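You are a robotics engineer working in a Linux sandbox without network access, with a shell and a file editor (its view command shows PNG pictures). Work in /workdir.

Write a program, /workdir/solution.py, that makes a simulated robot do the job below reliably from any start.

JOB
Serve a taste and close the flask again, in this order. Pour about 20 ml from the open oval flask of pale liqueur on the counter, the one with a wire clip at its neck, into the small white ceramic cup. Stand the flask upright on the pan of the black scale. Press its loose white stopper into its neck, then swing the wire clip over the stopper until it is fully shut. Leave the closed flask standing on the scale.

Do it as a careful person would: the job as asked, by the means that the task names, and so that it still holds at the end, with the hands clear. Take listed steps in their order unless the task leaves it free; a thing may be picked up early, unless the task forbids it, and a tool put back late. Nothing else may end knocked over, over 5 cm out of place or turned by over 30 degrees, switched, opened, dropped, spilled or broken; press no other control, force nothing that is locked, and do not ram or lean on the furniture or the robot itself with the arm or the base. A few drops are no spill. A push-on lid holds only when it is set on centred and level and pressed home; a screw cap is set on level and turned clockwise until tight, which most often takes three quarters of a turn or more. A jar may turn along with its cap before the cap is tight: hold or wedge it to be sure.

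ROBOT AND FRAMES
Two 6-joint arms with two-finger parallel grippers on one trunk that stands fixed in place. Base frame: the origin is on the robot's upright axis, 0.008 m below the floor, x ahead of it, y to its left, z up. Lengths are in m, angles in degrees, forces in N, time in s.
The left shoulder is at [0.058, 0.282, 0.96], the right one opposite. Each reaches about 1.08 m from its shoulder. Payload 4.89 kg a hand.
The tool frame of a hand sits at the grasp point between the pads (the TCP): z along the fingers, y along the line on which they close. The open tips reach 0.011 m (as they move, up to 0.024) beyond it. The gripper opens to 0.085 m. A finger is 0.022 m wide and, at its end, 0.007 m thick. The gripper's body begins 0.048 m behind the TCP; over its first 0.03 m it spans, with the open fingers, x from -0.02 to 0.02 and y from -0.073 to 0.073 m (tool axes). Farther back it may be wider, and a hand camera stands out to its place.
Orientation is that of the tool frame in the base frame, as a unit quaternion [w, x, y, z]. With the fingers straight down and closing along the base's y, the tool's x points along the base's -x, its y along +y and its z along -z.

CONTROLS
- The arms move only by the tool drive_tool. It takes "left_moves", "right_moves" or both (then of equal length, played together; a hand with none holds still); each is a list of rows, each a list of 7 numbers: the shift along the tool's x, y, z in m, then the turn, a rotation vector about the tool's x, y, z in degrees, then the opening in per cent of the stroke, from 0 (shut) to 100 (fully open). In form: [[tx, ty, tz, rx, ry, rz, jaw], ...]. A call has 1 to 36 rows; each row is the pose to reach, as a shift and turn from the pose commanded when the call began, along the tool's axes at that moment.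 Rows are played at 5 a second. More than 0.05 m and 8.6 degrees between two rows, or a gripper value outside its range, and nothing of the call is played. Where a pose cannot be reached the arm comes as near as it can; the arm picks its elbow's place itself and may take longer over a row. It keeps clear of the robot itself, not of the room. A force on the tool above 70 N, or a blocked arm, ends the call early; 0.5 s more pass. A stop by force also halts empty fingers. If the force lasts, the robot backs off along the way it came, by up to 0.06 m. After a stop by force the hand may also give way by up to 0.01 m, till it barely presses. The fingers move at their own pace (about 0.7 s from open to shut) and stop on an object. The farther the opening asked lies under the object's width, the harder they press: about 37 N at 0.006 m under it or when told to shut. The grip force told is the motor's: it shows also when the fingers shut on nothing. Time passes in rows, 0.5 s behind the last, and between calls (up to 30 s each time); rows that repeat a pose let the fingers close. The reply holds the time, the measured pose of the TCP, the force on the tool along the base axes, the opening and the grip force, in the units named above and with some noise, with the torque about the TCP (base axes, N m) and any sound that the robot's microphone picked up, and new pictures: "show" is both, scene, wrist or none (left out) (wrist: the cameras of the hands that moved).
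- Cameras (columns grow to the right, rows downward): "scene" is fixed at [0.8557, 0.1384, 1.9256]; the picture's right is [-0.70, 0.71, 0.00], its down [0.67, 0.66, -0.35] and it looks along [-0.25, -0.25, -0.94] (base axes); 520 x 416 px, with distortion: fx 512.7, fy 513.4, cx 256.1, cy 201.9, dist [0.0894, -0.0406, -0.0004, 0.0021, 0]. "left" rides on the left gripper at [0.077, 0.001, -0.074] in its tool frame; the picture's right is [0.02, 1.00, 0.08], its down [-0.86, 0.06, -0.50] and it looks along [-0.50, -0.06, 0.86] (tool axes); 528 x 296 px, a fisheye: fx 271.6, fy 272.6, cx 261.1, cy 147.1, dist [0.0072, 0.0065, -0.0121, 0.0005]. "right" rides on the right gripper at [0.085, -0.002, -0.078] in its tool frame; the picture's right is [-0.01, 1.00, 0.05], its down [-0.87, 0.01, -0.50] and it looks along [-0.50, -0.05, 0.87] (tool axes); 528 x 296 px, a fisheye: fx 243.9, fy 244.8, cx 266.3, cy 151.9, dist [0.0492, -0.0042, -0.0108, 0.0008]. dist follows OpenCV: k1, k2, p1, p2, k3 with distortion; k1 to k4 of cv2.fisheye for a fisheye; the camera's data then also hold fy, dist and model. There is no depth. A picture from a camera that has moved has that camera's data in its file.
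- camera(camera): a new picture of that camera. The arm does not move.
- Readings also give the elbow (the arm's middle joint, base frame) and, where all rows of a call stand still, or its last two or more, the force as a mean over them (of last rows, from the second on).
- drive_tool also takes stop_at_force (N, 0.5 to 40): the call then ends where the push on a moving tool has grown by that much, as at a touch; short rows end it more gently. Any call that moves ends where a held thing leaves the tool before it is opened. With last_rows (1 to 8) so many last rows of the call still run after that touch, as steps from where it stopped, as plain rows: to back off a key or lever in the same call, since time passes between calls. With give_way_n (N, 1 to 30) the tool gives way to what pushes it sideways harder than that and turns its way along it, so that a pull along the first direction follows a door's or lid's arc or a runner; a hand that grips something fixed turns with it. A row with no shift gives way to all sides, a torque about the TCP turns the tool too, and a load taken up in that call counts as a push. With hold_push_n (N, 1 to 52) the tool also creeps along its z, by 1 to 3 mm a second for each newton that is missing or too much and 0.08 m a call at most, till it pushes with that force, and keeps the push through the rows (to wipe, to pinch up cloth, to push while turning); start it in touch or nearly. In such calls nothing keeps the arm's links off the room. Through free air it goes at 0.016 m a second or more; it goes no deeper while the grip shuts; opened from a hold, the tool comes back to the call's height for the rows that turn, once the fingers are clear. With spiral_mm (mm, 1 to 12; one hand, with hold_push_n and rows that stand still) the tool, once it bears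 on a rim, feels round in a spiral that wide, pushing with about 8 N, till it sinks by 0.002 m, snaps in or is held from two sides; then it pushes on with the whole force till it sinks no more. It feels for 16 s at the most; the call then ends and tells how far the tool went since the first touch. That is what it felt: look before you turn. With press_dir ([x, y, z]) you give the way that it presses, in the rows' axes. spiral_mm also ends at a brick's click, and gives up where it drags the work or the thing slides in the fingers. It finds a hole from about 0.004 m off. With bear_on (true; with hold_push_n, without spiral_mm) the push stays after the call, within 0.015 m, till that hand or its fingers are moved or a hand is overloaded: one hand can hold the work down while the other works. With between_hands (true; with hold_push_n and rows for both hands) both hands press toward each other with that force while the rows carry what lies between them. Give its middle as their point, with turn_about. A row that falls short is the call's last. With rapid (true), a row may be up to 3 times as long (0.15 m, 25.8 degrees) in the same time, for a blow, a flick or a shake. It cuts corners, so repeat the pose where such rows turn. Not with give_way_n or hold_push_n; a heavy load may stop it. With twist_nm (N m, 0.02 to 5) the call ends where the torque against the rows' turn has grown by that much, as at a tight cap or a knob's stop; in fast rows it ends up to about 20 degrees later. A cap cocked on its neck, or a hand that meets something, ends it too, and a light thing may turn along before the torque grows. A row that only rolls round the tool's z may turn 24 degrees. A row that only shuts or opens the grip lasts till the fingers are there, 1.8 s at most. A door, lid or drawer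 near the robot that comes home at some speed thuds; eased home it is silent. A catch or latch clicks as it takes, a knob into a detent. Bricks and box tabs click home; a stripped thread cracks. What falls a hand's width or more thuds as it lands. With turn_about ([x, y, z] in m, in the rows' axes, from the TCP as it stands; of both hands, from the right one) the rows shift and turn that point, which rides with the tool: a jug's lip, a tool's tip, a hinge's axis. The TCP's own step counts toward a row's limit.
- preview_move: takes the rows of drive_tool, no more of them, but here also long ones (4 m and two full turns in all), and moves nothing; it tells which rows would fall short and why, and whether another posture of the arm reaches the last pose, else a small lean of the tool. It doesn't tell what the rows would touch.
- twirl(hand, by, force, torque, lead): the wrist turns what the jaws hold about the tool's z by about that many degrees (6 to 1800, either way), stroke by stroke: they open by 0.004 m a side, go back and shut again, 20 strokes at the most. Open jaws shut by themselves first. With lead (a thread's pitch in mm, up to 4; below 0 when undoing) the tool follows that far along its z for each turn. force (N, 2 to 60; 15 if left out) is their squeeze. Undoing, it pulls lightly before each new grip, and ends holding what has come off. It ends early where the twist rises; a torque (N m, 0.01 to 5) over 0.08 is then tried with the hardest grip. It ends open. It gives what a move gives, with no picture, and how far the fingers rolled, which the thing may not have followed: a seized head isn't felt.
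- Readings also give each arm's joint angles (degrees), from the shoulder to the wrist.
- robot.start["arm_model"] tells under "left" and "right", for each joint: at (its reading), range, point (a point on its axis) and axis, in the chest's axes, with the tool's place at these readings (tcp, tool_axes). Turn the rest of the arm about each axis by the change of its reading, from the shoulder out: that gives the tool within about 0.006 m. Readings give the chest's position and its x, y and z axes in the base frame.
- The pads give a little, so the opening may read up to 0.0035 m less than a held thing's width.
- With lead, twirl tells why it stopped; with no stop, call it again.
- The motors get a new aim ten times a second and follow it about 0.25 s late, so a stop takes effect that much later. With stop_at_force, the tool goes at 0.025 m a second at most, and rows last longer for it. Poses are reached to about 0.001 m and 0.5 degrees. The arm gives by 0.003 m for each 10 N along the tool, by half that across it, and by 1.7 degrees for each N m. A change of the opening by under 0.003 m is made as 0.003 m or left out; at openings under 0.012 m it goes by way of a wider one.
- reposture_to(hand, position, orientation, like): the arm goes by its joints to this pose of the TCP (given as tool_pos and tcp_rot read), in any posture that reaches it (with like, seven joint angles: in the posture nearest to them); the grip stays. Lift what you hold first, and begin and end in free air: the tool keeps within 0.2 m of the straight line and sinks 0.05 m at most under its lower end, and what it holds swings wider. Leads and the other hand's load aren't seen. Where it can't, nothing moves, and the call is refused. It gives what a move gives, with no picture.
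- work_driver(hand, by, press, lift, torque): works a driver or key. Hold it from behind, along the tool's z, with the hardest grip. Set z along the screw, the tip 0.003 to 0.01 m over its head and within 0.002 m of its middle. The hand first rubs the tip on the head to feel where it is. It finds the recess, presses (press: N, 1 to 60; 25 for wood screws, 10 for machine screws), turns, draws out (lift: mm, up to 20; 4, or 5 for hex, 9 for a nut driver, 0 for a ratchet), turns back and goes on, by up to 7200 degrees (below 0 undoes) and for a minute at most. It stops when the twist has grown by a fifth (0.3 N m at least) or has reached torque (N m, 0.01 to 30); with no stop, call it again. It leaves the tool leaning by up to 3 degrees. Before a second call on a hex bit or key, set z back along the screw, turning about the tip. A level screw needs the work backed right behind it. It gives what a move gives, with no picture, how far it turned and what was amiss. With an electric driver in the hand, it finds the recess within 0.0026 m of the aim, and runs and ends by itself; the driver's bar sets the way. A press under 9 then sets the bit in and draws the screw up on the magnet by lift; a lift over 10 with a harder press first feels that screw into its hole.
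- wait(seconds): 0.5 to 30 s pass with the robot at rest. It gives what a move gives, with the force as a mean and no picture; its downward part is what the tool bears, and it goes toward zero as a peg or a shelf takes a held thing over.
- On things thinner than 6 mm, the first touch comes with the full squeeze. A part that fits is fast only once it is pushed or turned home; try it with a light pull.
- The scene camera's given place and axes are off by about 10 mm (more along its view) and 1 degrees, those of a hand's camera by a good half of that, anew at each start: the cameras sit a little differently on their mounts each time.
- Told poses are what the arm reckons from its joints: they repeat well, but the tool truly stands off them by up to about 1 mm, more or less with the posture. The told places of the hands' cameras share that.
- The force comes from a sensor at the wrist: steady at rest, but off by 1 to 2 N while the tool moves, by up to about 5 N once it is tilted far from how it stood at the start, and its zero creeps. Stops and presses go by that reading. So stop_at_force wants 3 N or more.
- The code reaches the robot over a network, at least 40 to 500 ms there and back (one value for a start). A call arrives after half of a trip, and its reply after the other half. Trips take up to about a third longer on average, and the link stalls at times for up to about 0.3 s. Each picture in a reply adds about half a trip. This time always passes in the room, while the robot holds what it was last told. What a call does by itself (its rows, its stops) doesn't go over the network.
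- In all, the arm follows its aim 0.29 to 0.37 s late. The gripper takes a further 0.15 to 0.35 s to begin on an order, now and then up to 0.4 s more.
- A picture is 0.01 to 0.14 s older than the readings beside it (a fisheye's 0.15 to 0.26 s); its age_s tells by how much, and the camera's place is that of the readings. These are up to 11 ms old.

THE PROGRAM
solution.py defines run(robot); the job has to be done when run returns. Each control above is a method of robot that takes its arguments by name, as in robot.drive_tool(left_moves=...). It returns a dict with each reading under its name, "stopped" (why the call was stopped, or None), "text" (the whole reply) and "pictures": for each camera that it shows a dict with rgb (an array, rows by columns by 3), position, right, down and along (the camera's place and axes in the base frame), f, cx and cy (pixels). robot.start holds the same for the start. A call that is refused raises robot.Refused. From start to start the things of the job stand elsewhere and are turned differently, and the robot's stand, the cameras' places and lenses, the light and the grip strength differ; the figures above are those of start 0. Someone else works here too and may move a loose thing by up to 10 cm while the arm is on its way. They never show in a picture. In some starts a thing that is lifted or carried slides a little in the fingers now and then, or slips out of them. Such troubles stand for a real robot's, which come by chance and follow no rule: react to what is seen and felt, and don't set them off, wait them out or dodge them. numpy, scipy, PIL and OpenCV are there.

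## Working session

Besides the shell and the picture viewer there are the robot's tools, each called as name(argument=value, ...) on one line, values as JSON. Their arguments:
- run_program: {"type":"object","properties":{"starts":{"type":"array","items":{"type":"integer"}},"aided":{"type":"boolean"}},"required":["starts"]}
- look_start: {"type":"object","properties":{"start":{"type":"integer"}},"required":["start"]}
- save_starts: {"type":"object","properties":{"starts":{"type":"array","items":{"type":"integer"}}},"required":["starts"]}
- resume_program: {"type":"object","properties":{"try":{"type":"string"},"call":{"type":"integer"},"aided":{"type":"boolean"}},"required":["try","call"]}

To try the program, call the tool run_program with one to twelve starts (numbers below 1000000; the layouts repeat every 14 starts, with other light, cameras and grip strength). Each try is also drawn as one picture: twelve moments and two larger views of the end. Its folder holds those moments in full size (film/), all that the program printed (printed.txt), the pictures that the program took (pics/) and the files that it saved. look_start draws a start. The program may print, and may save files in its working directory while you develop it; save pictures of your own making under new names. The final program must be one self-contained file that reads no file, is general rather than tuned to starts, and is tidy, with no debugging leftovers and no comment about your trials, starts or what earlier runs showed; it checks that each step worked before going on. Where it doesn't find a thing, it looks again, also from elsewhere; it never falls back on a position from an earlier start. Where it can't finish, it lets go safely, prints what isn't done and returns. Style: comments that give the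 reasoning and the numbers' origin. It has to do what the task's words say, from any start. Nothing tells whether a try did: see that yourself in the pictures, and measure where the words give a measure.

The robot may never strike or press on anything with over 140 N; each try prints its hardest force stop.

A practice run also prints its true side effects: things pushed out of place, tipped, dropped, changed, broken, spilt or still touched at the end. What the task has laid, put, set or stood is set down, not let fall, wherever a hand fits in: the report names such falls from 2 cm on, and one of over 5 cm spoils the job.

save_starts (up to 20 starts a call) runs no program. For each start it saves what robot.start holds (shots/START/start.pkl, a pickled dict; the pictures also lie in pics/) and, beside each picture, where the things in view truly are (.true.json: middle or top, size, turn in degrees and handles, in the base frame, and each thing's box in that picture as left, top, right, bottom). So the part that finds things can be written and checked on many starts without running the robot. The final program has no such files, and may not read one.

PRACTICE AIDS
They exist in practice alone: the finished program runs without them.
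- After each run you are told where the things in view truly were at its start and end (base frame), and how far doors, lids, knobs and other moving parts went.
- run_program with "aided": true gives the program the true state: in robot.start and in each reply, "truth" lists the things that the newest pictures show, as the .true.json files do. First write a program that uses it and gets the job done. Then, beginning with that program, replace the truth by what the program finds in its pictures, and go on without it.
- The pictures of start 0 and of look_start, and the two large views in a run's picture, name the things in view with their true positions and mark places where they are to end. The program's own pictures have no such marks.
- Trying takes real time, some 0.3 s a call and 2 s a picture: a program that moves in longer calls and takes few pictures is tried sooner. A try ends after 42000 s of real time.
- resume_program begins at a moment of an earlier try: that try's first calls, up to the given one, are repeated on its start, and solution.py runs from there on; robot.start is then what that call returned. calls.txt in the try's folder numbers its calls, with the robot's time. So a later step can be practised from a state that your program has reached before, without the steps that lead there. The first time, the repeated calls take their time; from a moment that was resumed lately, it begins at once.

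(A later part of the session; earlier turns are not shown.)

```bash
cd /workdir && wc -l src/*.py && cat src/10_head.py src/20_arm.py src/30_view.py
```

```text
  104 src/10_head.py
  191 src/20_arm.py
  168 src/30_view.py
  280 src/40_things.py
  189 src/50_room.py
  236 src/60_plan.py
  465 src/70_job.py
 1633 total
"""Serve a 20 ml taste from the clip-top flask, stand the flask on the scale and close it.

1. Both hands photograph the counter. The pictures calibrate the camera mounts, give the
   counter's height and show where flask, cup, stopper, scale and other things stand.
2. One hand rolls the flask over the cup while the other hand's camera reads the level in it.
3. The flask is stood on the pan and let go.
4. The left hand steadies the flask, which tips at a touch. The right hand presses the stopper
   in till it snaps, swings the clip up and presses it home till it clicks.

Lengths are in m, angles in degrees, forces in N. A pose is a 4 x 4 matrix in the base frame.
"""
import itertools
import math
from collections import namedtuple
from contextlib import contextmanager
from types import SimpleNamespace

import cv2
import numpy as np
from scipy import ndimage
from scipy.optimize import least_squares
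from scipy.spatial.distance import cdist
from scipy.spatial.transform import Rotation

X, Y, UP = np.eye(3)


class Trouble(Exception):
    """A step cannot be done; the text says why."""


def best_of(rated):
    """The choice with the highest merit among pairs of merit and choice; None if there is none."""
    return max(rated, key=lambda pair: pair[0], default=(0, None))[1]


# ------------------------------------------------------------------------------------ geometry

def unit(v):
    return v / np.maximum(np.linalg.norm(v, axis=-1, keepdims=True), 1e-12)


def heading(yaw):
    return np.array([math.cos(math.radians(yaw)), math.sin(math.radians(yaw)), 0.0])


def yaw_of(v):
    return math.degrees(math.atan2(v[1], v[0]))


def make_pose(place=(0, 0, 0), rotation=(0, 0, 0)):
    """Pose from a place and a rotation vector in degrees."""
    pose = np.eye(4)
    pose[:3, :3] = cv2.Rodrigues(np.radians(np.asarray(rotation, float)))[0]
    pose[:3, 3] = place
    return pose


def apply(pose, points):
    return np.asarray(points) @ pose[:3, :3].T + pose[:3, 3]


def shifted(pose, by):
    return make_pose(by) @ pose


def step_between(a, b):
    """Shift and rotation vector that lead from pose a to pose b, along a's axes."""
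    step = np.linalg.inv(a) @ b
    return step[:3, 3], Rotation.from_matrix(step[:3, :3]).as_rotvec(degrees=True)


def apart(a, b):
    """Distance and angle between two poses."""
    return tuple(float(np.linalg.norm(v)) for v in step_between(a, b))


def tool_pose(place, yaw, pitch):
    """Fingers towards `yaw` and `pitch` below level, closing level, the camera on top."""
    along = heading(yaw) * math.cos(math.radians(pitch)) - UP * math.sin(math.radians(pitch))
    closing = heading(yaw - 90)
    pose = make_pose(place)
    pose[:3, :3] = np.column_stack([np.cross(closing, along), closing, along])
    return pose


def backed(pose, distance):
    """The tool pose drawn back along its fingers."""
    return pose @ make_pose((0, 0, -distance))


def eased(rows):
    """Shares of a way, soft at both ends, none farther than 1/rows from the one before."""
    count = max(1, math.ceil(rows * math.pi / 2))
    return (1 - np.cos(np.pi * np.arange(1, count + 1) / count)) / 2


def straight(a, b, pace):
    """One pose per row along the line from a to b, at most `pace` (m, degrees) apart."""
    shift, turn = step_between(a, b)
    rows = max(np.linalg.norm(shift) / pace[0], np.linalg.norm(turn) / pace[1])
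    return [a @ make_pose(shift * share, turn * share) for share in eased(rows)]


# ---------------------------------------------------------------------------------------- arms

# Links, read off robot.start["arm_model"]: upper arm, forearm, the wrist's offset from the
# arm's plane, the link between the last two joints, and from the last joint to the TCP.
UPPER, FORE, OFFSET, WRIST, HAND = 0.425, 0.392, 0.134, 0.100, 0.242
SHOULDER = np.array([0.06, 0.42, 0.96])          # the left one; the right one is its mirror image
JOINT_LOW = np.array([-170, -95, 2, -66, -170, -175])
JOINT_HIGH = np.array([170, 112, 164, 273, 170, 175])
STROKE = 0.085
TIP = 0.023                                      # finger tips beyond the TCP when nearly shut

# Most that one row moves and turns (the limits are 0.05 m and 8.6 degrees).
BRISK, CALM, SLOW = (0.044, 7.5), (0.022, 4.5), (0.008, 2.5)
NOTHING = np.zeros((0, 4))                       # an empty set of spheres


def hand_spheres(gap):
    """Spheres (x, y, z, radius) that cover a hand, in its tool frame. The camera's is the last."""
    tip = TIP - 0.012 * (gap / STROKE) ** 2      # the tips draw back as the fingers open
    half = gap / 2
    finger = [(0.005, half + 0.005, tip - 0.007, 0.008), (-0.005, half + 0.005, tip - 0.007, 0.008),
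              (0, half + 0.008, tip - 0.02, 0.013), (0, half + 0.01, tip - 0.036, 0.015),
              (0, half + 0.016, tip - 0.054, 0.02), (0, 0.044 + gap / 10, -0.066, 0.022)]
    body = [(0, 0, z, 0.052) for z in np.linspace(-0.1, -0.27, 6)] + [(0.087, 0, -0.092, 0.03)]
    return np.array(finger + [(x, -y, z, r) for x, y, z, r in finger] + body)


def placed(pose, spheres):
    return np.column_stack([apply(pose, spheres[:, :3]), spheres[:, 3]])


def gap_between(a, b):
    """Least distance between two sets of spheres."""
    return float((cdist(a[:, :3], b[:, :3]) - a[:, None, 3] - b[None, :, 3]).min(initial=1.0))


class Arm:
    """One arm: its newest readings, its geometry and its plain moves.

    The wrist has two postures. 'Flipped' (fifth joint below 0) keeps the wrist above a level
    hand, as a grip from the side needs; the other one reaches farther with the fingers down.
    """

    def __init__(self, robot, side, readings):
        self.robot, self.side, self.readings = robot, side, readings
        self.sign = 1 if side == "right" else -1
        self.shoulder = SHOULDER * (1, -self.sign, 1)
        self.opening = STROKE                    # the opening asked for
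        self.load = NOTHING                      # spheres round what it holds, in the tool frame
        self.heard = ""                          # sounds during its moves, till this is cleared
        # Beside the trunk and short of the counter, at the height where the hands start.
        self.home = tool_pose((0.48, -0.32 * self.sign, 1.2), 25 * self.sign, 25)

    def read(self, name):
        return np.array(self.readings[f"{self.side}_{name}"])

    @property
    def pose(self):
        pose = make_pose(self.read("tool_pos"))
        pose[:3, :3] = Rotation.from_quat(np.roll(self.read("tcp_rot"), -1)).as_matrix()
        return pose

    @property
    def joints(self):
        return np.delete(self.read("joint angles"), 2)      # the third reading is a dummy

    @property
    def flipped(self):
        return bool(self.joints[4] < 0)

    @property
    def gap(self):
        return float(self.read("finger_gap"))

    def solve(self, pose, flipped):
        """Joint angles for a tool pose with the elbow up, or None where it is out of reach."""
        along = pose[:3, 2]
        wrist = pose[:3, 3] - HAND * along - self.shoulder
        radius = math.hypot(wrist[0], wrist[1])
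        if radius < 1.2 * OFFSET:
            return None
        pan = yaw_of(wrist) - math.degrees(math.asin(self.sign * OFFSET / radius))
        ahead, left = heading(pan), heading(pan + 90)
        link = unit(ahead * along[2] - UP * (along @ ahead)) * (1 if flipped else -1)
        far, high = (wrist - WRIST * link) @ ahead, (wrist - WRIST * link)[2]
        cosine = (far ** 2 + high ** 2 - UPPER ** 2 - FORE ** 2) / (2 * UPPER * FORE)
        if abs(cosine) > 1:
            return None
        elbow = math.acos(cosine)
        lift = math.atan2(far, high) - math.atan2(FORE * math.sin(elbow), UPPER + FORE * cosine)
        bend = lift + elbow + math.pi / 2 - math.atan2(link @ ahead, link[2])
        swing = math.acos(np.clip(self.sign * along @ left, -1, 1)) * (-1 if flipped else 1)
        roll = self.sign * math.atan2(link @ pose[:3, 1], -link @ pose[:3, 0])
        joints = np.degrees([math.radians(self.sign * pan), lift, elbow, bend, swing, roll])
        joints[3] = (joints[3] + 76) % 360 - 76              # its range is -66 to 273
        return joints

    def chain(self, joints):
        """Tool pose at these joint angles, and spheres that cover the arm's links."""
        lift, elbow, bend, swing, roll = np.radians(joints[1:])
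        ahead, left = heading(self.sign * joints[0]), heading(self.sign * joints[0] + 90)
        upper, fore, link = (ahead * math.sin(a) + UP * math.cos(a) for a in
                             (lift, lift + elbow, lift + elbow + math.pi / 2 - bend))
        aside = self.sign * OFFSET * left
        knee = self.shoulder + UPPER * upper
        end = knee + FORE * fore
        along = self.sign * left * math.cos(swing) - np.cross(link, left) * math.sin(swing)
        across = -link * math.cos(roll) - self.sign * np.cross(along, link) * math.sin(roll)
        pose = make_pose(end + aside + WRIST * link + HAND * along)
        pose[:3, :3] = np.column_stack([across, np.cross(along, across), along])
        spheres = [(*(knee + aside - 0.1 * k * upper), 0.07) for k in range(3)]
        spheres += [(*(end - 0.065 * k * fore), 0.056) for k in range(7)]
        spheres += [(*(end + share * aside), 0.054) for share in (-0.2, 0.5)]
        spheres += [(*(end + aside + length * link), 0.054) for length in (-0.025, 0.02, 0.06)]
        return pose, np.array(spheres)

    def spheres(self, joints=None, gap=None, load=None):
        """Spheres round links, hand and load; what is left out is taken as it is now."""
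        pose, links = self.chain(self.joints if joints is None else joints)
        carried = [hand_spheres(self.gap if gap is None else gap),
                   self.load if load is None else load]
        return np.vstack([links, placed(pose, np.vstack(carried))])

    @staticmethod
    def leeway(joints):
        """Degrees left to the nearest joint limit, to a straight elbow or a straight wrist."""
        if joints is None:
            return -90.0
        return float(min((joints - JOINT_LOW).min(), (JOINT_HIGH - joints).min(),
                         (joints[2] - 12) / 2, abs(joints[4]) - 8))

    def swing(self, a, b, pace):
        """Like straight(), but with all joints turning evenly, which gets round their limits."""
        first, last = self.solve(a, self.flipped), self.solve(b, self.flipped)
        if first is None or last is None:
            return straight(a, b, pace)
        poses = [self.chain(joints)[0] for joints in np.linspace(first, last, 11)]
        rows = 11 * max(max(np.divide(apart(*pair), pace)) for pair in zip(poses, poses[1:]))
        return [self.chain(first + (last - first) * share)[0] for share in eased(rows)]

    def note(self, reply):
        self.readings.update(reply)
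        self.heard += f" {reply.get('heard') or ''}"
        return reply

    def row(self, shift=(0, 0, 0), turn=(0, 0, 0)):
        return [float(v) for v in (*shift, *turn, 100 * self.opening / STROKE)]

    def drive(self, rows, **options):
        return self.note(self.robot.drive_tool(**{f"{self.side}_moves": rows}, **options))

    def follow(self, poses, aim=None, **options):
        """Play poses as rows. With stop_at_force, tells whether the hand touched something;
        without, any stop is a Trouble.

        Rows count from the commanded pose. Where that is known, `aim` gives it, which is
        steadier than the reading by up to half a degree."""
        for first in range(0, len(poses), 36):
            here = self.pose if aim is None or first else aim
            rows = [self.row(*step_between(here, pose)) for pose in poses[first:first + 36]]
            stopped = self.drive(rows, **options)["stopped"]
            if stopped and "stop_at_force" not in options:
                raise Trouble(f"a move of the {self.side} hand ended early ({stopped})")
            if stopped:
                return True
        return False

    def move(self, pose, pace=CALM, **options):
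        # The last pose is repeated: the arm lags by 0.37 s and a picture is up to 0.26 s old.
        return self.follow(straight(self.pose, pose, pace) + [pose], **options)

    def nudge(self, by, pace=SLOW, **options):
        return self.move(shifted(self.pose, by), pace, **options)

    def grip(self, opening):
        self.opening = opening
        self.drive([self.row()] * 3)
        return self.gap

    def force(self):
        """The force on the tool at rest, as a mean."""
        self.note(self.robot.wait(seconds=0.6))
        return self.read("mean force")

    def reposture(self, pose, flipped):
        quaternion = np.roll(Rotation.from_matrix(pose[:3, :3]).as_quat(), 1)
        self.note(self.robot.reposture_to(
            hand=self.side, position=pose[:3, 3].tolist(), orientation=quaternion.tolist(),
            like=np.insert(self.solve(pose, flipped), 2, 0).tolist()))


# ------------------------------------------------------------------------------------ pictures

# The part of the counter that either arm can reach, and a kitchen counter's usual height.
AREA_X, AREA_Y, USUAL_HEIGHT = (0.42, 1.14), (-0.7, 0.7), 0.85


def level_grid(height, step, xs=AREA_X, ys=AREA_Y):
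    """Points of a level plane, rows along x and columns along y."""
    x, y = np.meshgrid(np.arange(*xs, step), np.arange(*ys, step), indexing="ij")
    return np.stack([x, y, np.full_like(x, height)], axis=-1).astype(np.float32)


def sample(image, pixels):
    """The image's values at any array of pixels, 0 outside."""
    flat = np.asarray(pixels, np.float32).reshape(-1, 2)
    rows = np.resize(flat, (len(flat) // 1024 + 1, 1024, 2))     # remap wants a 2-D table
    values = cv2.remap(image, rows, None, cv2.INTER_LINEAR).reshape(-1, *image.shape[2:])
    return values[:len(flat)].reshape(np.shape(pixels)[:-1] + image.shape[2:])


class Camera:
    """What is learnt of a camera: the error of its told pose, and how it shows the wood."""

    def __init__(self, doubt):
        self.doubt = np.repeat(doubt, 3)         # how far its told place and axes may be off
        self.error, self.wood_blue, self.wood_shade = np.eye(4), 0.0, 0.0


class View:
    """A picture with its lens and its camera's pose (axes: right, down, along)."""

    def __init__(self, camera, picture, robot_spheres):
        self.camera = camera
        self.told = make_pose(picture["position"])
        self.told[:3, :3] = np.column_stack([picture[k] for k in ("right", "down", "along")])
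        self.focal = np.array([picture["f"], picture.get("fy", picture["f"])])
        self.middle = np.array([picture["cx"], picture["cy"]])
        self.lens = np.append(picture.get("dist", []), np.zeros(5))[:5]
        self.fisheye = picture.get("model") == "fisheye"
        self.rgb = np.asarray(picture["rgb"], np.float32)
        # As logarithms, so that exposure and colour cast only add a constant. The 8 calms noise.
        self.shade = np.log(self.rgb.mean(axis=2) + 8)
        self.blue = np.log((self.rgb[..., 2] + 8) / (self.rgb[..., 0] + 8))
        rays = self.own_rays(np.indices(self.shade.shape)[::-1].transpose(1, 2, 0))
        self.clear = np.ones(self.shade.shape, np.float32)       # 0 where the robot is in the way
        for *centre, radius in placed(np.linalg.inv(self.pose), robot_spheres):
            distance = np.linalg.norm(centre)
            if distance > radius + 0.02:
                self.clear[rays @ centre > math.sqrt(distance ** 2 - (radius + 0.002) ** 2)] = 0

    @property
    def pose(self):
        return self.told @ self.camera.error

    @property
    def place(self):
        return self.pose[:3, 3]

    @property
    def pale(self):
        """0 on wood, about 0.5 on the liqueur, 1 on white and black, more on blue."""
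        return (self.blue - self.camera.wood_blue) / 0.5

    @property
    def light(self):
        """0 on wood, above 0 on white, below -0.7 on black."""
        return self.shade - self.camera.wood_shade

    def radius_at(self, angle):
        """How far from the middle, in focal lengths, a ray at this angle to the axis shows."""
        if self.fisheye:
            return angle * np.polyval([*self.lens[3::-1], 1], np.minimum(angle, 1.4) ** 2)
        tangent = np.tan(np.minimum(angle, 1.4))
        return tangent * np.polyval([*self.lens[[4, 1, 0]], 1], np.minimum(tangent, 0.9) ** 2)

    def skew(self, flat):
        """OpenCV's tangential distortion, which a fisheye lacks."""
        p = np.zeros(2) if self.fisheye else self.lens[[3, 2]]
        return 2 * flat * (flat @ p)[..., None] + p * (flat ** 2).sum(axis=-1, keepdims=True)

    def pixels(self, points):
        own = apply(np.linalg.inv(self.pose), points)
        off = np.hypot(own[..., 0], own[..., 1]) + 1e-9
        flat = own[..., :2] * (self.radius_at(np.arctan2(off, own[..., 2])) / off)[..., None]
        return (flat if self.fisheye else flat + self.skew(flat)) * self.focal + self.middle

    def own_rays(self, pixels):
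        """Unit rays through pixels, along the camera's own axes."""
        flat = (pixels - self.middle) / self.focal
        flat = flat - self.skew(flat)
        table = np.linspace(0, 1.4, 400)
        angle = np.interp(np.linalg.norm(flat, axis=-1), self.radius_at(table), table)[..., None]
        return np.concatenate([unit(flat) * np.sin(angle), np.cos(angle)], axis=-1)

    def at(self, image, points):
        return sample(image, self.pixels(points))


def counter_marks(view, height):
    """Grain, seams and print on the counter, found in the picture as redrawn from straight
    above, where they look alike from all cameras."""
    step = 0.0015
    pixels = view.pixels(level_grid(height, step))
    grain = sample(view.shade - cv2.GaussianBlur(view.shade, (0, 0), 8), pixels)
    clear = cv2.erode((sample(view.clear, pixels) > 0.99).astype(np.uint8), np.ones((11, 11)))
    marks, looks = cv2.SIFT_create(2500, enable_precise_upscale=True).detectAndCompute(
        (128 + 127 * np.tanh(6 * grain)).astype(np.uint8), clear)
    places = np.array([(AREA_X[0] + step * mark.pt[1], AREA_Y[0] + step * mark.pt[0], height)
                       for mark in marks]).reshape(-1, 3)
    # Cloth, scale and other blue or black things stand some mm above the counter.
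    bare = view.at(cv2.dilate(view.pale, np.ones((7, 7))), places) < 1.15
    return SimpleNamespace(places=places, looks=looks, bare=bare,
                           rays=view.own_rays(view.pixels(places)))


def shared_marks(views, height, within):
    """For each mark seen in two views: their numbers, its two rays, and whether it lies bare."""
    marks = [counter_marks(view, height) for view in views]
    shared = []
    for (i, one), (j, two) in itertools.combinations(enumerate(marks), 2):
        if min(len(one.places), len(two.places)) < 2:
            continue
        near = (cdist(one.places, two.places) < 0.08).astype(np.uint8)
        for found in cv2.BFMatcher().knnMatch(one.looks, two.looks, k=2, mask=near):
            if len(found) == 2 and found[0].distance < 0.75 * found[1].distance:
                a, b = found[0].queryIdx, found[0].trainIdx
                if math.dist(one.places[a], two.places[b]) < within:
                    shared.append(((i, j), (one.rays[a], two.rays[b]), one.bare[a] & two.bare[b]))
    if len(shared) < 100:
        raise Trouble("the counter is not seen well enough to measure from")
    return [np.array(column) for column in zip(*shared)]


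def calibrate(views, cameras):
    """Learn the cameras' errors and colours from these views; return the counter's height.

    A told camera pose is up to 15 mm off, too much for a stopper. The arm's poses are good to
    1 mm, so the right corrections are those with which the rays to each mark meet, and those
    to bare marks meet in one level plane."""
    spots = level_grid(USUAL_HEIGHT, 0.02, (0.55, 1.0), (-0.5, 0.5))     # mostly bare wood
    for camera in cameras:
        colours = [view.at(np.dstack([view.blue, view.shade]), spots)[view.at(view.clear, spots) == 1]
                   for view in views if view.camera is camera]
        camera.wood_blue, camera.wood_shade = np.median(np.vstack(colours), axis=0)

    def misses(unknowns, numbers, rays, bare, noise):
        for camera, error in zip(cameras, unknowns[1:].reshape(-1, 6)):
            camera.error = make_pose(*(error * camera.doubt).reshape(2, 3))
        poses = np.array([view.pose for view in views])[numbers]
        eyes, ways = poses[..., :3, 3], np.einsum("nkij,nkj->nki", poses[..., :3, :3], rays)
        ranges = (USUAL_HEIGHT + unknowns[0] / 100 - eyes[..., 2]) / ways[..., 2]
        hits = eyes + ranges[..., None] * ways
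        miss = (hits[:, 0] - hits[:, 1]) / np.linalg.norm(ranges, axis=1, keepdims=True) / noise
        # Across the plane of both rays a miss counts at any height, the other way only if bare.
        across = unit(np.cross(eyes[:, 0] - eyes[:, 1], ways.sum(axis=1)))
        other = np.cross(across, unit(ways.sum(axis=1)))
        both = np.append((miss * across).sum(axis=1), (miss * other).sum(axis=1)[bare])
        return np.append(both / np.sqrt(1 + both ** 2), unknowns[1:])    # wrong pairs count 1

    unknowns = np.zeros(1 + 6 * len(cameras))    # the height in cm, then errors as shares of doubt
    for within, noises in ((0.06, (0.03, 0.01, 0.003)), (0.012, (0.003, 0.0015))):   # in radians
        shared = shared_marks(views, USUAL_HEIGHT + unknowns[0] / 100, within)
        for noise in noises:
            unknowns = least_squares(misses, unknowns, args=(*shared, noise), max_nfev=12).x
    misses(unknowns, *shared, 1.0)
    return USUAL_HEIGHT + unknowns[0] / 100
```

```bash
cd /workdir && cat src/40_things.py
```

```text
# -------------------------------------------------------------------------------------- things

def ring(z, half_x, half_y=None):
    """A closed level ellipse round the upright axis."""
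    t = np.linspace(0, 2 * np.pi, 33)
    return np.column_stack([half_x * np.cos(t), (half_y or half_x) * np.sin(t), 0 * t + z])


def slab(z, half_x, half_y, corner):
    """A level rectangle with round corners."""
    points = ring(z, corner)
    return points + np.where(points >= 0, 1, -1) * (half_x - corner, half_y - corner, 0)


class Shape:
    """Convex bodies, whose outlines are edges in any picture, thin lines that show besides, and
    spheres that cover it all. The origin is the middle of its foot."""

    def __init__(self, name, bodies, lines, spheres):
        parts = [np.vstack(body) for body in bodies] + lines
        self.name, self.points, self.spheres = name, np.vstack(parts), np.array(spheres)
        numbers = np.split(np.arange(len(self.points)), np.cumsum([len(p) for p in parts[:-1]], dtype=int))
        self.bodies, self.lines = numbers[:len(bodies)], numbers[len(bodies):]

    def strokes(self, points, view):
        """Spots 2 or 3 px apart on outlines and lines, each between two of the placed points.

        Gives their two numbers, the share of the way between them, and whether it's a line."""
        rays = points - view.place
        axes = np.linalg.svd(rays.mean(axis=0)[None])[2]
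        flat = (rays @ axes[1:].T / (rays @ axes[0])[:, None]).astype(np.float32)
        hulls = [body[cv2.convexHull(flat[body], returnPoints=False)[:, 0]] for body in self.bodies]
        outlines = [(np.append(hull, hull[0]), False) for hull in hulls]
        spots = []
        for line, thin in outlines + [(line, True) for line in self.lines]:
            steps = np.linalg.norm(np.diff(view.pixels(points[line]), axis=0), axis=1)
            way = np.append(0, np.cumsum(steps))
            at = np.interp(np.arange(0, way[-1], 2 if thin else 3), way, np.arange(len(line)))
            first = np.minimum(at.astype(int), len(line) - 2)
            spots.append((line[first], line[first + 1], at - first, np.full(len(at), thin)))
        return [np.concatenate(column) for column in zip(*spots)]


# Sizes as measured in close-ups; each thing's own size is fitted as a factor on them.
# The flask's x is its wide axis and the clip's hinge; the open clip stands out along -y.
FLASK_HEIGHT, LIP_RADIUS, FLASK_THICKNESS = 0.182, 0.0112, 0.0335
HINGE_HEIGHT, CLIP_REACH, CLIP_WIDTH, CLIP_OPEN = 0.156, 0.0405, 0.0334, 85
FLASK_BODY = [(0.008, 0.02, 0.012), (0.025, 0.0285, 0.0155), (0.045, 0.033, 0.016),   # z, half
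              (0.065, 0.034, 0.016), (0.085, 0.0325, 0.0155), (0.105, 0.028, 0.0155),  # width, half
              (0.13, 0.014, 0.013)]                                                   # thickness
CUP_HEIGHT, CUP_RADIUS, CUP_WALL = 0.058, 0.025, 0.003
CUP_INSIDE = [(0.0043, 0.016), (0.012, 0.018), (0.03, 0.0205), (0.059, 0.0222)]       # z, radius
STOPPER_HEIGHT, STOPPER_RADIUS, PLUG_LENGTH = 0.017, 0.012, 0.006
CLOSED_HEIGHT = FLASK_HEIGHT + STOPPER_HEIGHT - PLUG_LENGTH
SCALE_HEIGHT, SCALE_HALVES, PAN_SHIFT = 0.018, (0.109, 0.083), 0.0165


def clip_wire(angle):
    """The clip's four corners at this angle from upright (shut)."""
    bar = make_pose(rotation=angle * X)[:3, 2] * CLIP_REACH
    side = X * (CLIP_WIDTH / 2 - 0.0013)         # the wire is 2.6 mm thick
    return UP * HINGE_HEIGHT + np.array([side, side + bar, bar - side, -side])


def flask_shape(plugged, clip_angle=CLIP_OPEN):
    wire = clip_wire(clip_angle)
    bodies, lines = [[ring(*row) for row in FLASK_BODY]], [wire]
    spheres = [(side * (wide - thick), 0, z, thick + 0.002)
               for z, wide, thick in FLASK_BODY for side in (-1, 0, 1)]
    spheres += [(0, 0, z, LIP_RADIUS + 0.002) for z in (0.145, 0.16, 0.173)]
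    spheres += [(*point, 0.008) for point in (*wire, *(wire[1:] + wire[:-1]) / 2)]
    if plugged:
        bodies.append([ring(z, STOPPER_RADIUS) for z in (FLASK_HEIGHT + 0.001, CLOSED_HEIGHT)])
        spheres.append((0, 0, FLASK_HEIGHT + 0.004, STOPPER_RADIUS + 0.002))
    else:
        lines.append(ring(FLASK_HEIGHT - 0.001, LIP_RADIUS - 0.0015))
    return Shape("flask", bodies, lines, spheres)


FLASK = flask_shape(plugged=False)
CUP = Shape("cup", [[ring(z, radius + CUP_WALL) for z, radius in CUP_INSIDE]],
            [ring(CUP_HEIGHT, CUP_RADIUS - CUP_WALL / 2)],
            [(0, 0, 0.025, CUP_RADIUS)] + [(*point, 0.006) for point in ring(0.053, 0.02)[::2]])
STOPPER = Shape("stopper", [[ring(z, STOPPER_RADIUS) for z in (0.01, STOPPER_HEIGHT + 0.0005)]],
                [], [(0, 0, 0.009, STOPPER_RADIUS + 0.002)])
SCALE = Shape("scale", [[slab(z, *SCALE_HALVES, 0.019) for z in (0.012, 0.016)]], [],
              [(x, y, 0, SCALE_HEIGHT + 0.004) for x in np.linspace(-0.095, 0.095, 10)
               for y in np.linspace(-0.07, 0.07, 8)])


class Thing:
    """A shape at a pose. `support` (0 to 1) tells how clearly the pictures show it there."""

    def __init__(self, shape, pose, size=1.0, support=0.0):
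        self.shape, self.pose, self.size, self.support = shape, pose, size, support

    def spot(self, points):
        """Points of its shape in the base frame."""
        return apply(self.pose, np.asarray(points) * self.size)

    def spheres(self):
        return placed(self.pose, self.shape.spheres * self.size)

    def at(self, pose):
        return Thing(self.shape, pose, self.size)

    def changed(self, change):
        """Shifted and turned along its own axes (three numbers each), and grown by a share."""
        middle = make_pose(UP * self.shape.points[:, 2].mean())
        pose = self.pose @ middle @ make_pose(change[:3], change[3:6]) @ np.linalg.inv(middle)
        return Thing(self.shape, pose, self.size * (1 + change[6]))


PRIOR = 0.04
ACROSS = np.arange(-30, 30.1, 0.5)               # pixels across an expected edge or line


def evidence(thing, view, changes):
    """How much each place across the thing's edges and lines looks like one (0 to 1), and by
    how many pixels each of the changes moves these."""
    points = thing.spot(thing.shape.points)
    a, b, share, thin = thing.shape.strokes(points, view)

    def pixels(moved, ahead=0.0):
        return view.pixels(moved[a] + (moved[b] - moved[a]) * (share[:, None] + ahead))

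    middles = pixels(points)
    normals = unit(pixels(points, 0.01) - middles) @ [[0, 1], [-1, 0]]
    moves = [((pixels(thing.changed(change / 20).spot(thing.shape.points)) - middles)
              * normals).sum(axis=1) * 20 for change in changes]
    across = middles[:, None] + ACROSS[:, None] * normals[:, None]
    values = sample(np.dstack([view.shade, 1.5 * view.blue]), across)
    values = ndimage.gaussian_filter1d(values, 1.0, axis=1)
    step = np.roll(values, 2, axis=1) - np.roll(values, -2, axis=1)
    before, after = (values - np.roll(values, by, axis=1) for by in (5, -5))
    contrast = np.where(thin[:, None], np.maximum((before * after).sum(axis=2), 0),
                        (step ** 2).sum(axis=2))
    clear = ndimage.minimum_filter1d(sample(view.clear, across), 11, axis=1, mode="constant") > 0.99
    seen = clear[:, len(ACROSS) // 2]
    # Wood grain has a contrast of about 0.04, the liqueur against wood one of 0.2.
    return (clear * contrast / (contrast + 0.18 ** 2))[seen], np.transpose(moves)[seen]


def fit(thing, views, spans, rounds=(1, 0.4, 0.2)):
    """The thing, changed by up to about `spans` so that it lies best on the pictures' edges."""
    chance = np.random.default_rng(0)
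    changes = np.diag(spans)[np.nonzero(spans)]
    so_far = np.zeros(len(changes))
    for reach in rounds:
        tables, moves = zip(*(evidence(thing, view, changes) for view in views))
        # A far view has few spots, but may be the only one to tell the distance from a near one.
        weights = np.concatenate([np.full(len(each), (len(each) + 20) ** -0.5) for each in tables])
        if len(weights) < 8:
            return thing.at(thing.pose)
        table, moves = np.vstack(tables).astype(np.float32), np.vstack(moves)
        table -= ndimage.uniform_filter1d(table, 33, axis=1)     # so that a busy ground counts 0
        # Try many changes at once, and go on trying round the best ones.
        tries = chance.uniform(-reach, reach, (1200, len(changes)))
        for _ in range(7):
            columns = 2 * (tries @ moves.T - ACROSS[0])
            rows = np.broadcast_to(np.arange(len(table)), columns.shape)
            scores = sample(table, np.stack([columns, rows], axis=-1)) @ weights / weights.sum()
            # A change has its price, so that what the pictures can't tell stays as it was.
            order = np.argsort(PRIOR * ((so_far + tries) ** 2).sum(axis=1) - scores)
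            best = tries[order[:20]]
            spread = chance.normal(0, 0.25, (200, len(best))) @ (best - best.mean(axis=0))
            tries = np.vstack([best, best[:5].repeat(40, axis=0) + spread])
        so_far += best[:5].mean(axis=0)
        thing = thing.changed(best[:5].mean(axis=0) @ changes)
        thing.support = float(scores[order[0]])
    return thing


def agreed(views, image_of, points, share):
    """What the views show at these places, as the value that this share of them stays under.

    It is 0 where fewer than three views see a place."""
    values = np.sort([np.where(view.at(view.clear, points) > 0.99, view.at(image_of(view), points),
                               np.nan) for view in views], axis=0)
    count = np.isfinite(values).sum(axis=0)
    chosen = np.take_along_axis(values, (share * count).astype(int)[None], axis=0)[0]
    return np.where(count >= 3, chosen, 0).astype(np.float32)


# What gives a thing away in the level plane at some height, where all views agree on it: a disc
# that stands out from a ring round it. The flask is pale at its shoulder, the cup dark within a
# white rim, the stopper white and the scale black. Then the turns to try and the least support.
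Sign = namedtuple("Sign", "shape height disc ring image_of share yaws least")
SIGNS = {
    "flask": Sign(FLASK, 0.115, 0.014, (0.028, 0.04), lambda v: v.pale.clip(0, 0.7), 0.15,
                  range(0, 360, 30), 0.13),
    "cup": Sign(CUP, CUP_HEIGHT, 0.018, (0.021, 0.026), lambda v: -v.light.clip(-0.5, 0.3), 0.5,
                [0], 0.22),
    "stopper": Sign(STOPPER, STOPPER_HEIGHT, 0.01, (0.016, 0.025),
                    lambda v: v.pale.clip(0, 1) + v.light.clip(-1, 0.4), 0.4, [0], 0.3),
    "scale": Sign(SCALE, SCALE_HEIGHT, 0.08, (0.13, 0.16), lambda v: -v.light.clip(-1, -0.4), 0.5,
                  range(0, 180, 12), 0.25)}


def search(shape, views, counter):
    """The thing of this shape, wherever it stands at that height, or None."""
    sign, step = SIGNS[shape.name], 0.0025
    grid = level_grid(counter + sign.height, step)
    reach = math.ceil(sign.ring[1] / step)
    radius = np.hypot(*np.mgrid[-reach:reach + 1, -reach:reach + 1]) * step
    disc, band = radius < sign.disc, (radius > sign.ring[0]) & (radius < sign.ring[1])
    score = cv2.filter2D(agreed(views, sign.image_of, grid, sign.share), -1,
                         disc / disc.sum() - band / band.sum())
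    peaks = np.flatnonzero((score == ndimage.maximum_filter(score, reach)) & (score > score.max() / 2))
    slack, swing = 0.006 + sign.disc / 5, 0.6 * max(np.diff(sign.yaws), default=0)
    found = [fit(Thing(shape, make_pose((*grid.reshape(-1, 3)[peak, :2], counter), UP * yaw)), views,
                 (slack, slack, 0, 0, 0, swing, 0), rounds=(1,))
             for peak in sorted(peaks, key=lambda k: -score.flat[k])[:5] for yaw in sign.yaws]
    found = [fit(thing, views, (slack, slack, 0, 0, 0, swing, 0.04))
             for thing in sorted(found, key=lambda thing: -thing.support)[:3]]
    found = [thing for thing in found if thing.support > sign.least and abs(thing.size - 1) < 0.12]
    return max(found, key=lambda thing: thing.support, default=None)


def other_things(views, counter, known):
    """Spheres where something else stands taller than 4 cm.

    A flat cloth or the floor hides the wood from as many views under the counter's level as
    over it; only what stands up does so over it alone."""
    def hides_wood(height):
        return agreed(views, lambda v: v.pale, level_grid(counter + height, 0.02), 0.1) > 0.5

    solid, places = True, []
    for height in (0.04, 0.07, 0.1, 0.13, 0.16, 0.19):
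        solid = solid & hides_wood(height)
        places.append(level_grid(counter + height, 0.02)[
            solid & ~ndimage.binary_dilation(hides_wood(-height), iterations=2)])
    # Thin tops such as a funnel's spout don't show, so everything is taken to be 6 cm taller.
    places = np.unique(np.vstack([layer + UP * more for layer in places
                                  for more in (0, 0.03, 0.06)]).round(4), axis=0)
    apart_from_known = cdist(places[:, :2], np.vstack([t.spheres() for t in known])[:, :2]) > 0.03
    return np.insert(places[apart_from_known.all(axis=1)], 3, 0.015, axis=1)


def pan_of(scale, views):
    """The pose of the pan's middle. The pan lies towards the end that has no display."""
    ends = [np.mean(agreed(views, lambda v: v.light, scale.spot(
        ring(SCALE_HEIGHT, 0.008, 0.02) + X * end * 0.085), 0.5)) for end in (-1, 1)]
    return scale.pose @ make_pose(scale.size * np.array(
        [PAN_SHIFT if ends[0] > ends[1] else -PAN_SHIFT, 0, SCALE_HEIGHT]))


def wall_in_sight(cup, levels, eye, spheres):
    """Rings of points on the cup's inner wall, and which of them the rim and the spheres leave
    in sight from the eye."""
    points = cup.spot([ring(z, np.interp(z, *zip(*CUP_INSIDE))) for z in levels])
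    rim, ways = cup.spot(UP * CUP_HEIGHT), unit(eye - points)
    crossing = points + ways * ((rim - points)[..., 2:] / ways[..., 2:])
    in_sight = np.linalg.norm(crossing - rim, axis=-1) < (CUP_RADIUS - 2 * CUP_WALL) * cup.size
    off = np.linalg.norm(np.cross(spheres[:, :3] - eye, ways[..., None, :]), axis=-1)
    return points, in_sight & (off > spheres[:, 3]).all(axis=-1)


def millilitres(cup, view, spheres):
    """How much the cup holds, from where the pool meets the far wall, or None if that's hidden.

    The pool is darker than the wall, and shows from 3 ml on. A millimetre of level is 1.2 ml."""
    step, band = 0.00025, 8                      # the wall is compared 2 mm over and under a level
    levels = np.arange(CUP_INSIDE[0][0], CUP_HEIGHT - 0.006, step)
    points, in_sight = wall_in_sight(cup, levels, view.place, spheres)
    in_sight &= view.at(view.clear, points) > 0.99
    colour = view.at(view.rgb[..., 0] + view.rgb[..., 2], points)
    hidden = ~(in_sight[2 * band:] & in_sight[:-2 * band])
    enough = (~hidden).sum(axis=1) >= 4
    if enough.mean() < 0.4:
        return None
    over, under = np.ma.array(colour[2 * band:], mask=hidden), colour[:-2 * band]
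    # Medians round the wall, since the stream and its splashes hide parts of it.
    fall = np.ma.median(over - under, axis=1).filled(0) * enough
    edge = np.argmax(ndimage.gaussian_filter1d(fall, 3))
    radii = np.interp(levels[:edge + band], *zip(*CUP_INSIDE))
    volume = float((np.pi * radii ** 2).sum() * step * cup.size ** 3 * 1e6)
    return volume if volume > 3 and fall[edge] > 0.25 * np.ma.median(over[edge]) else 0.0
```

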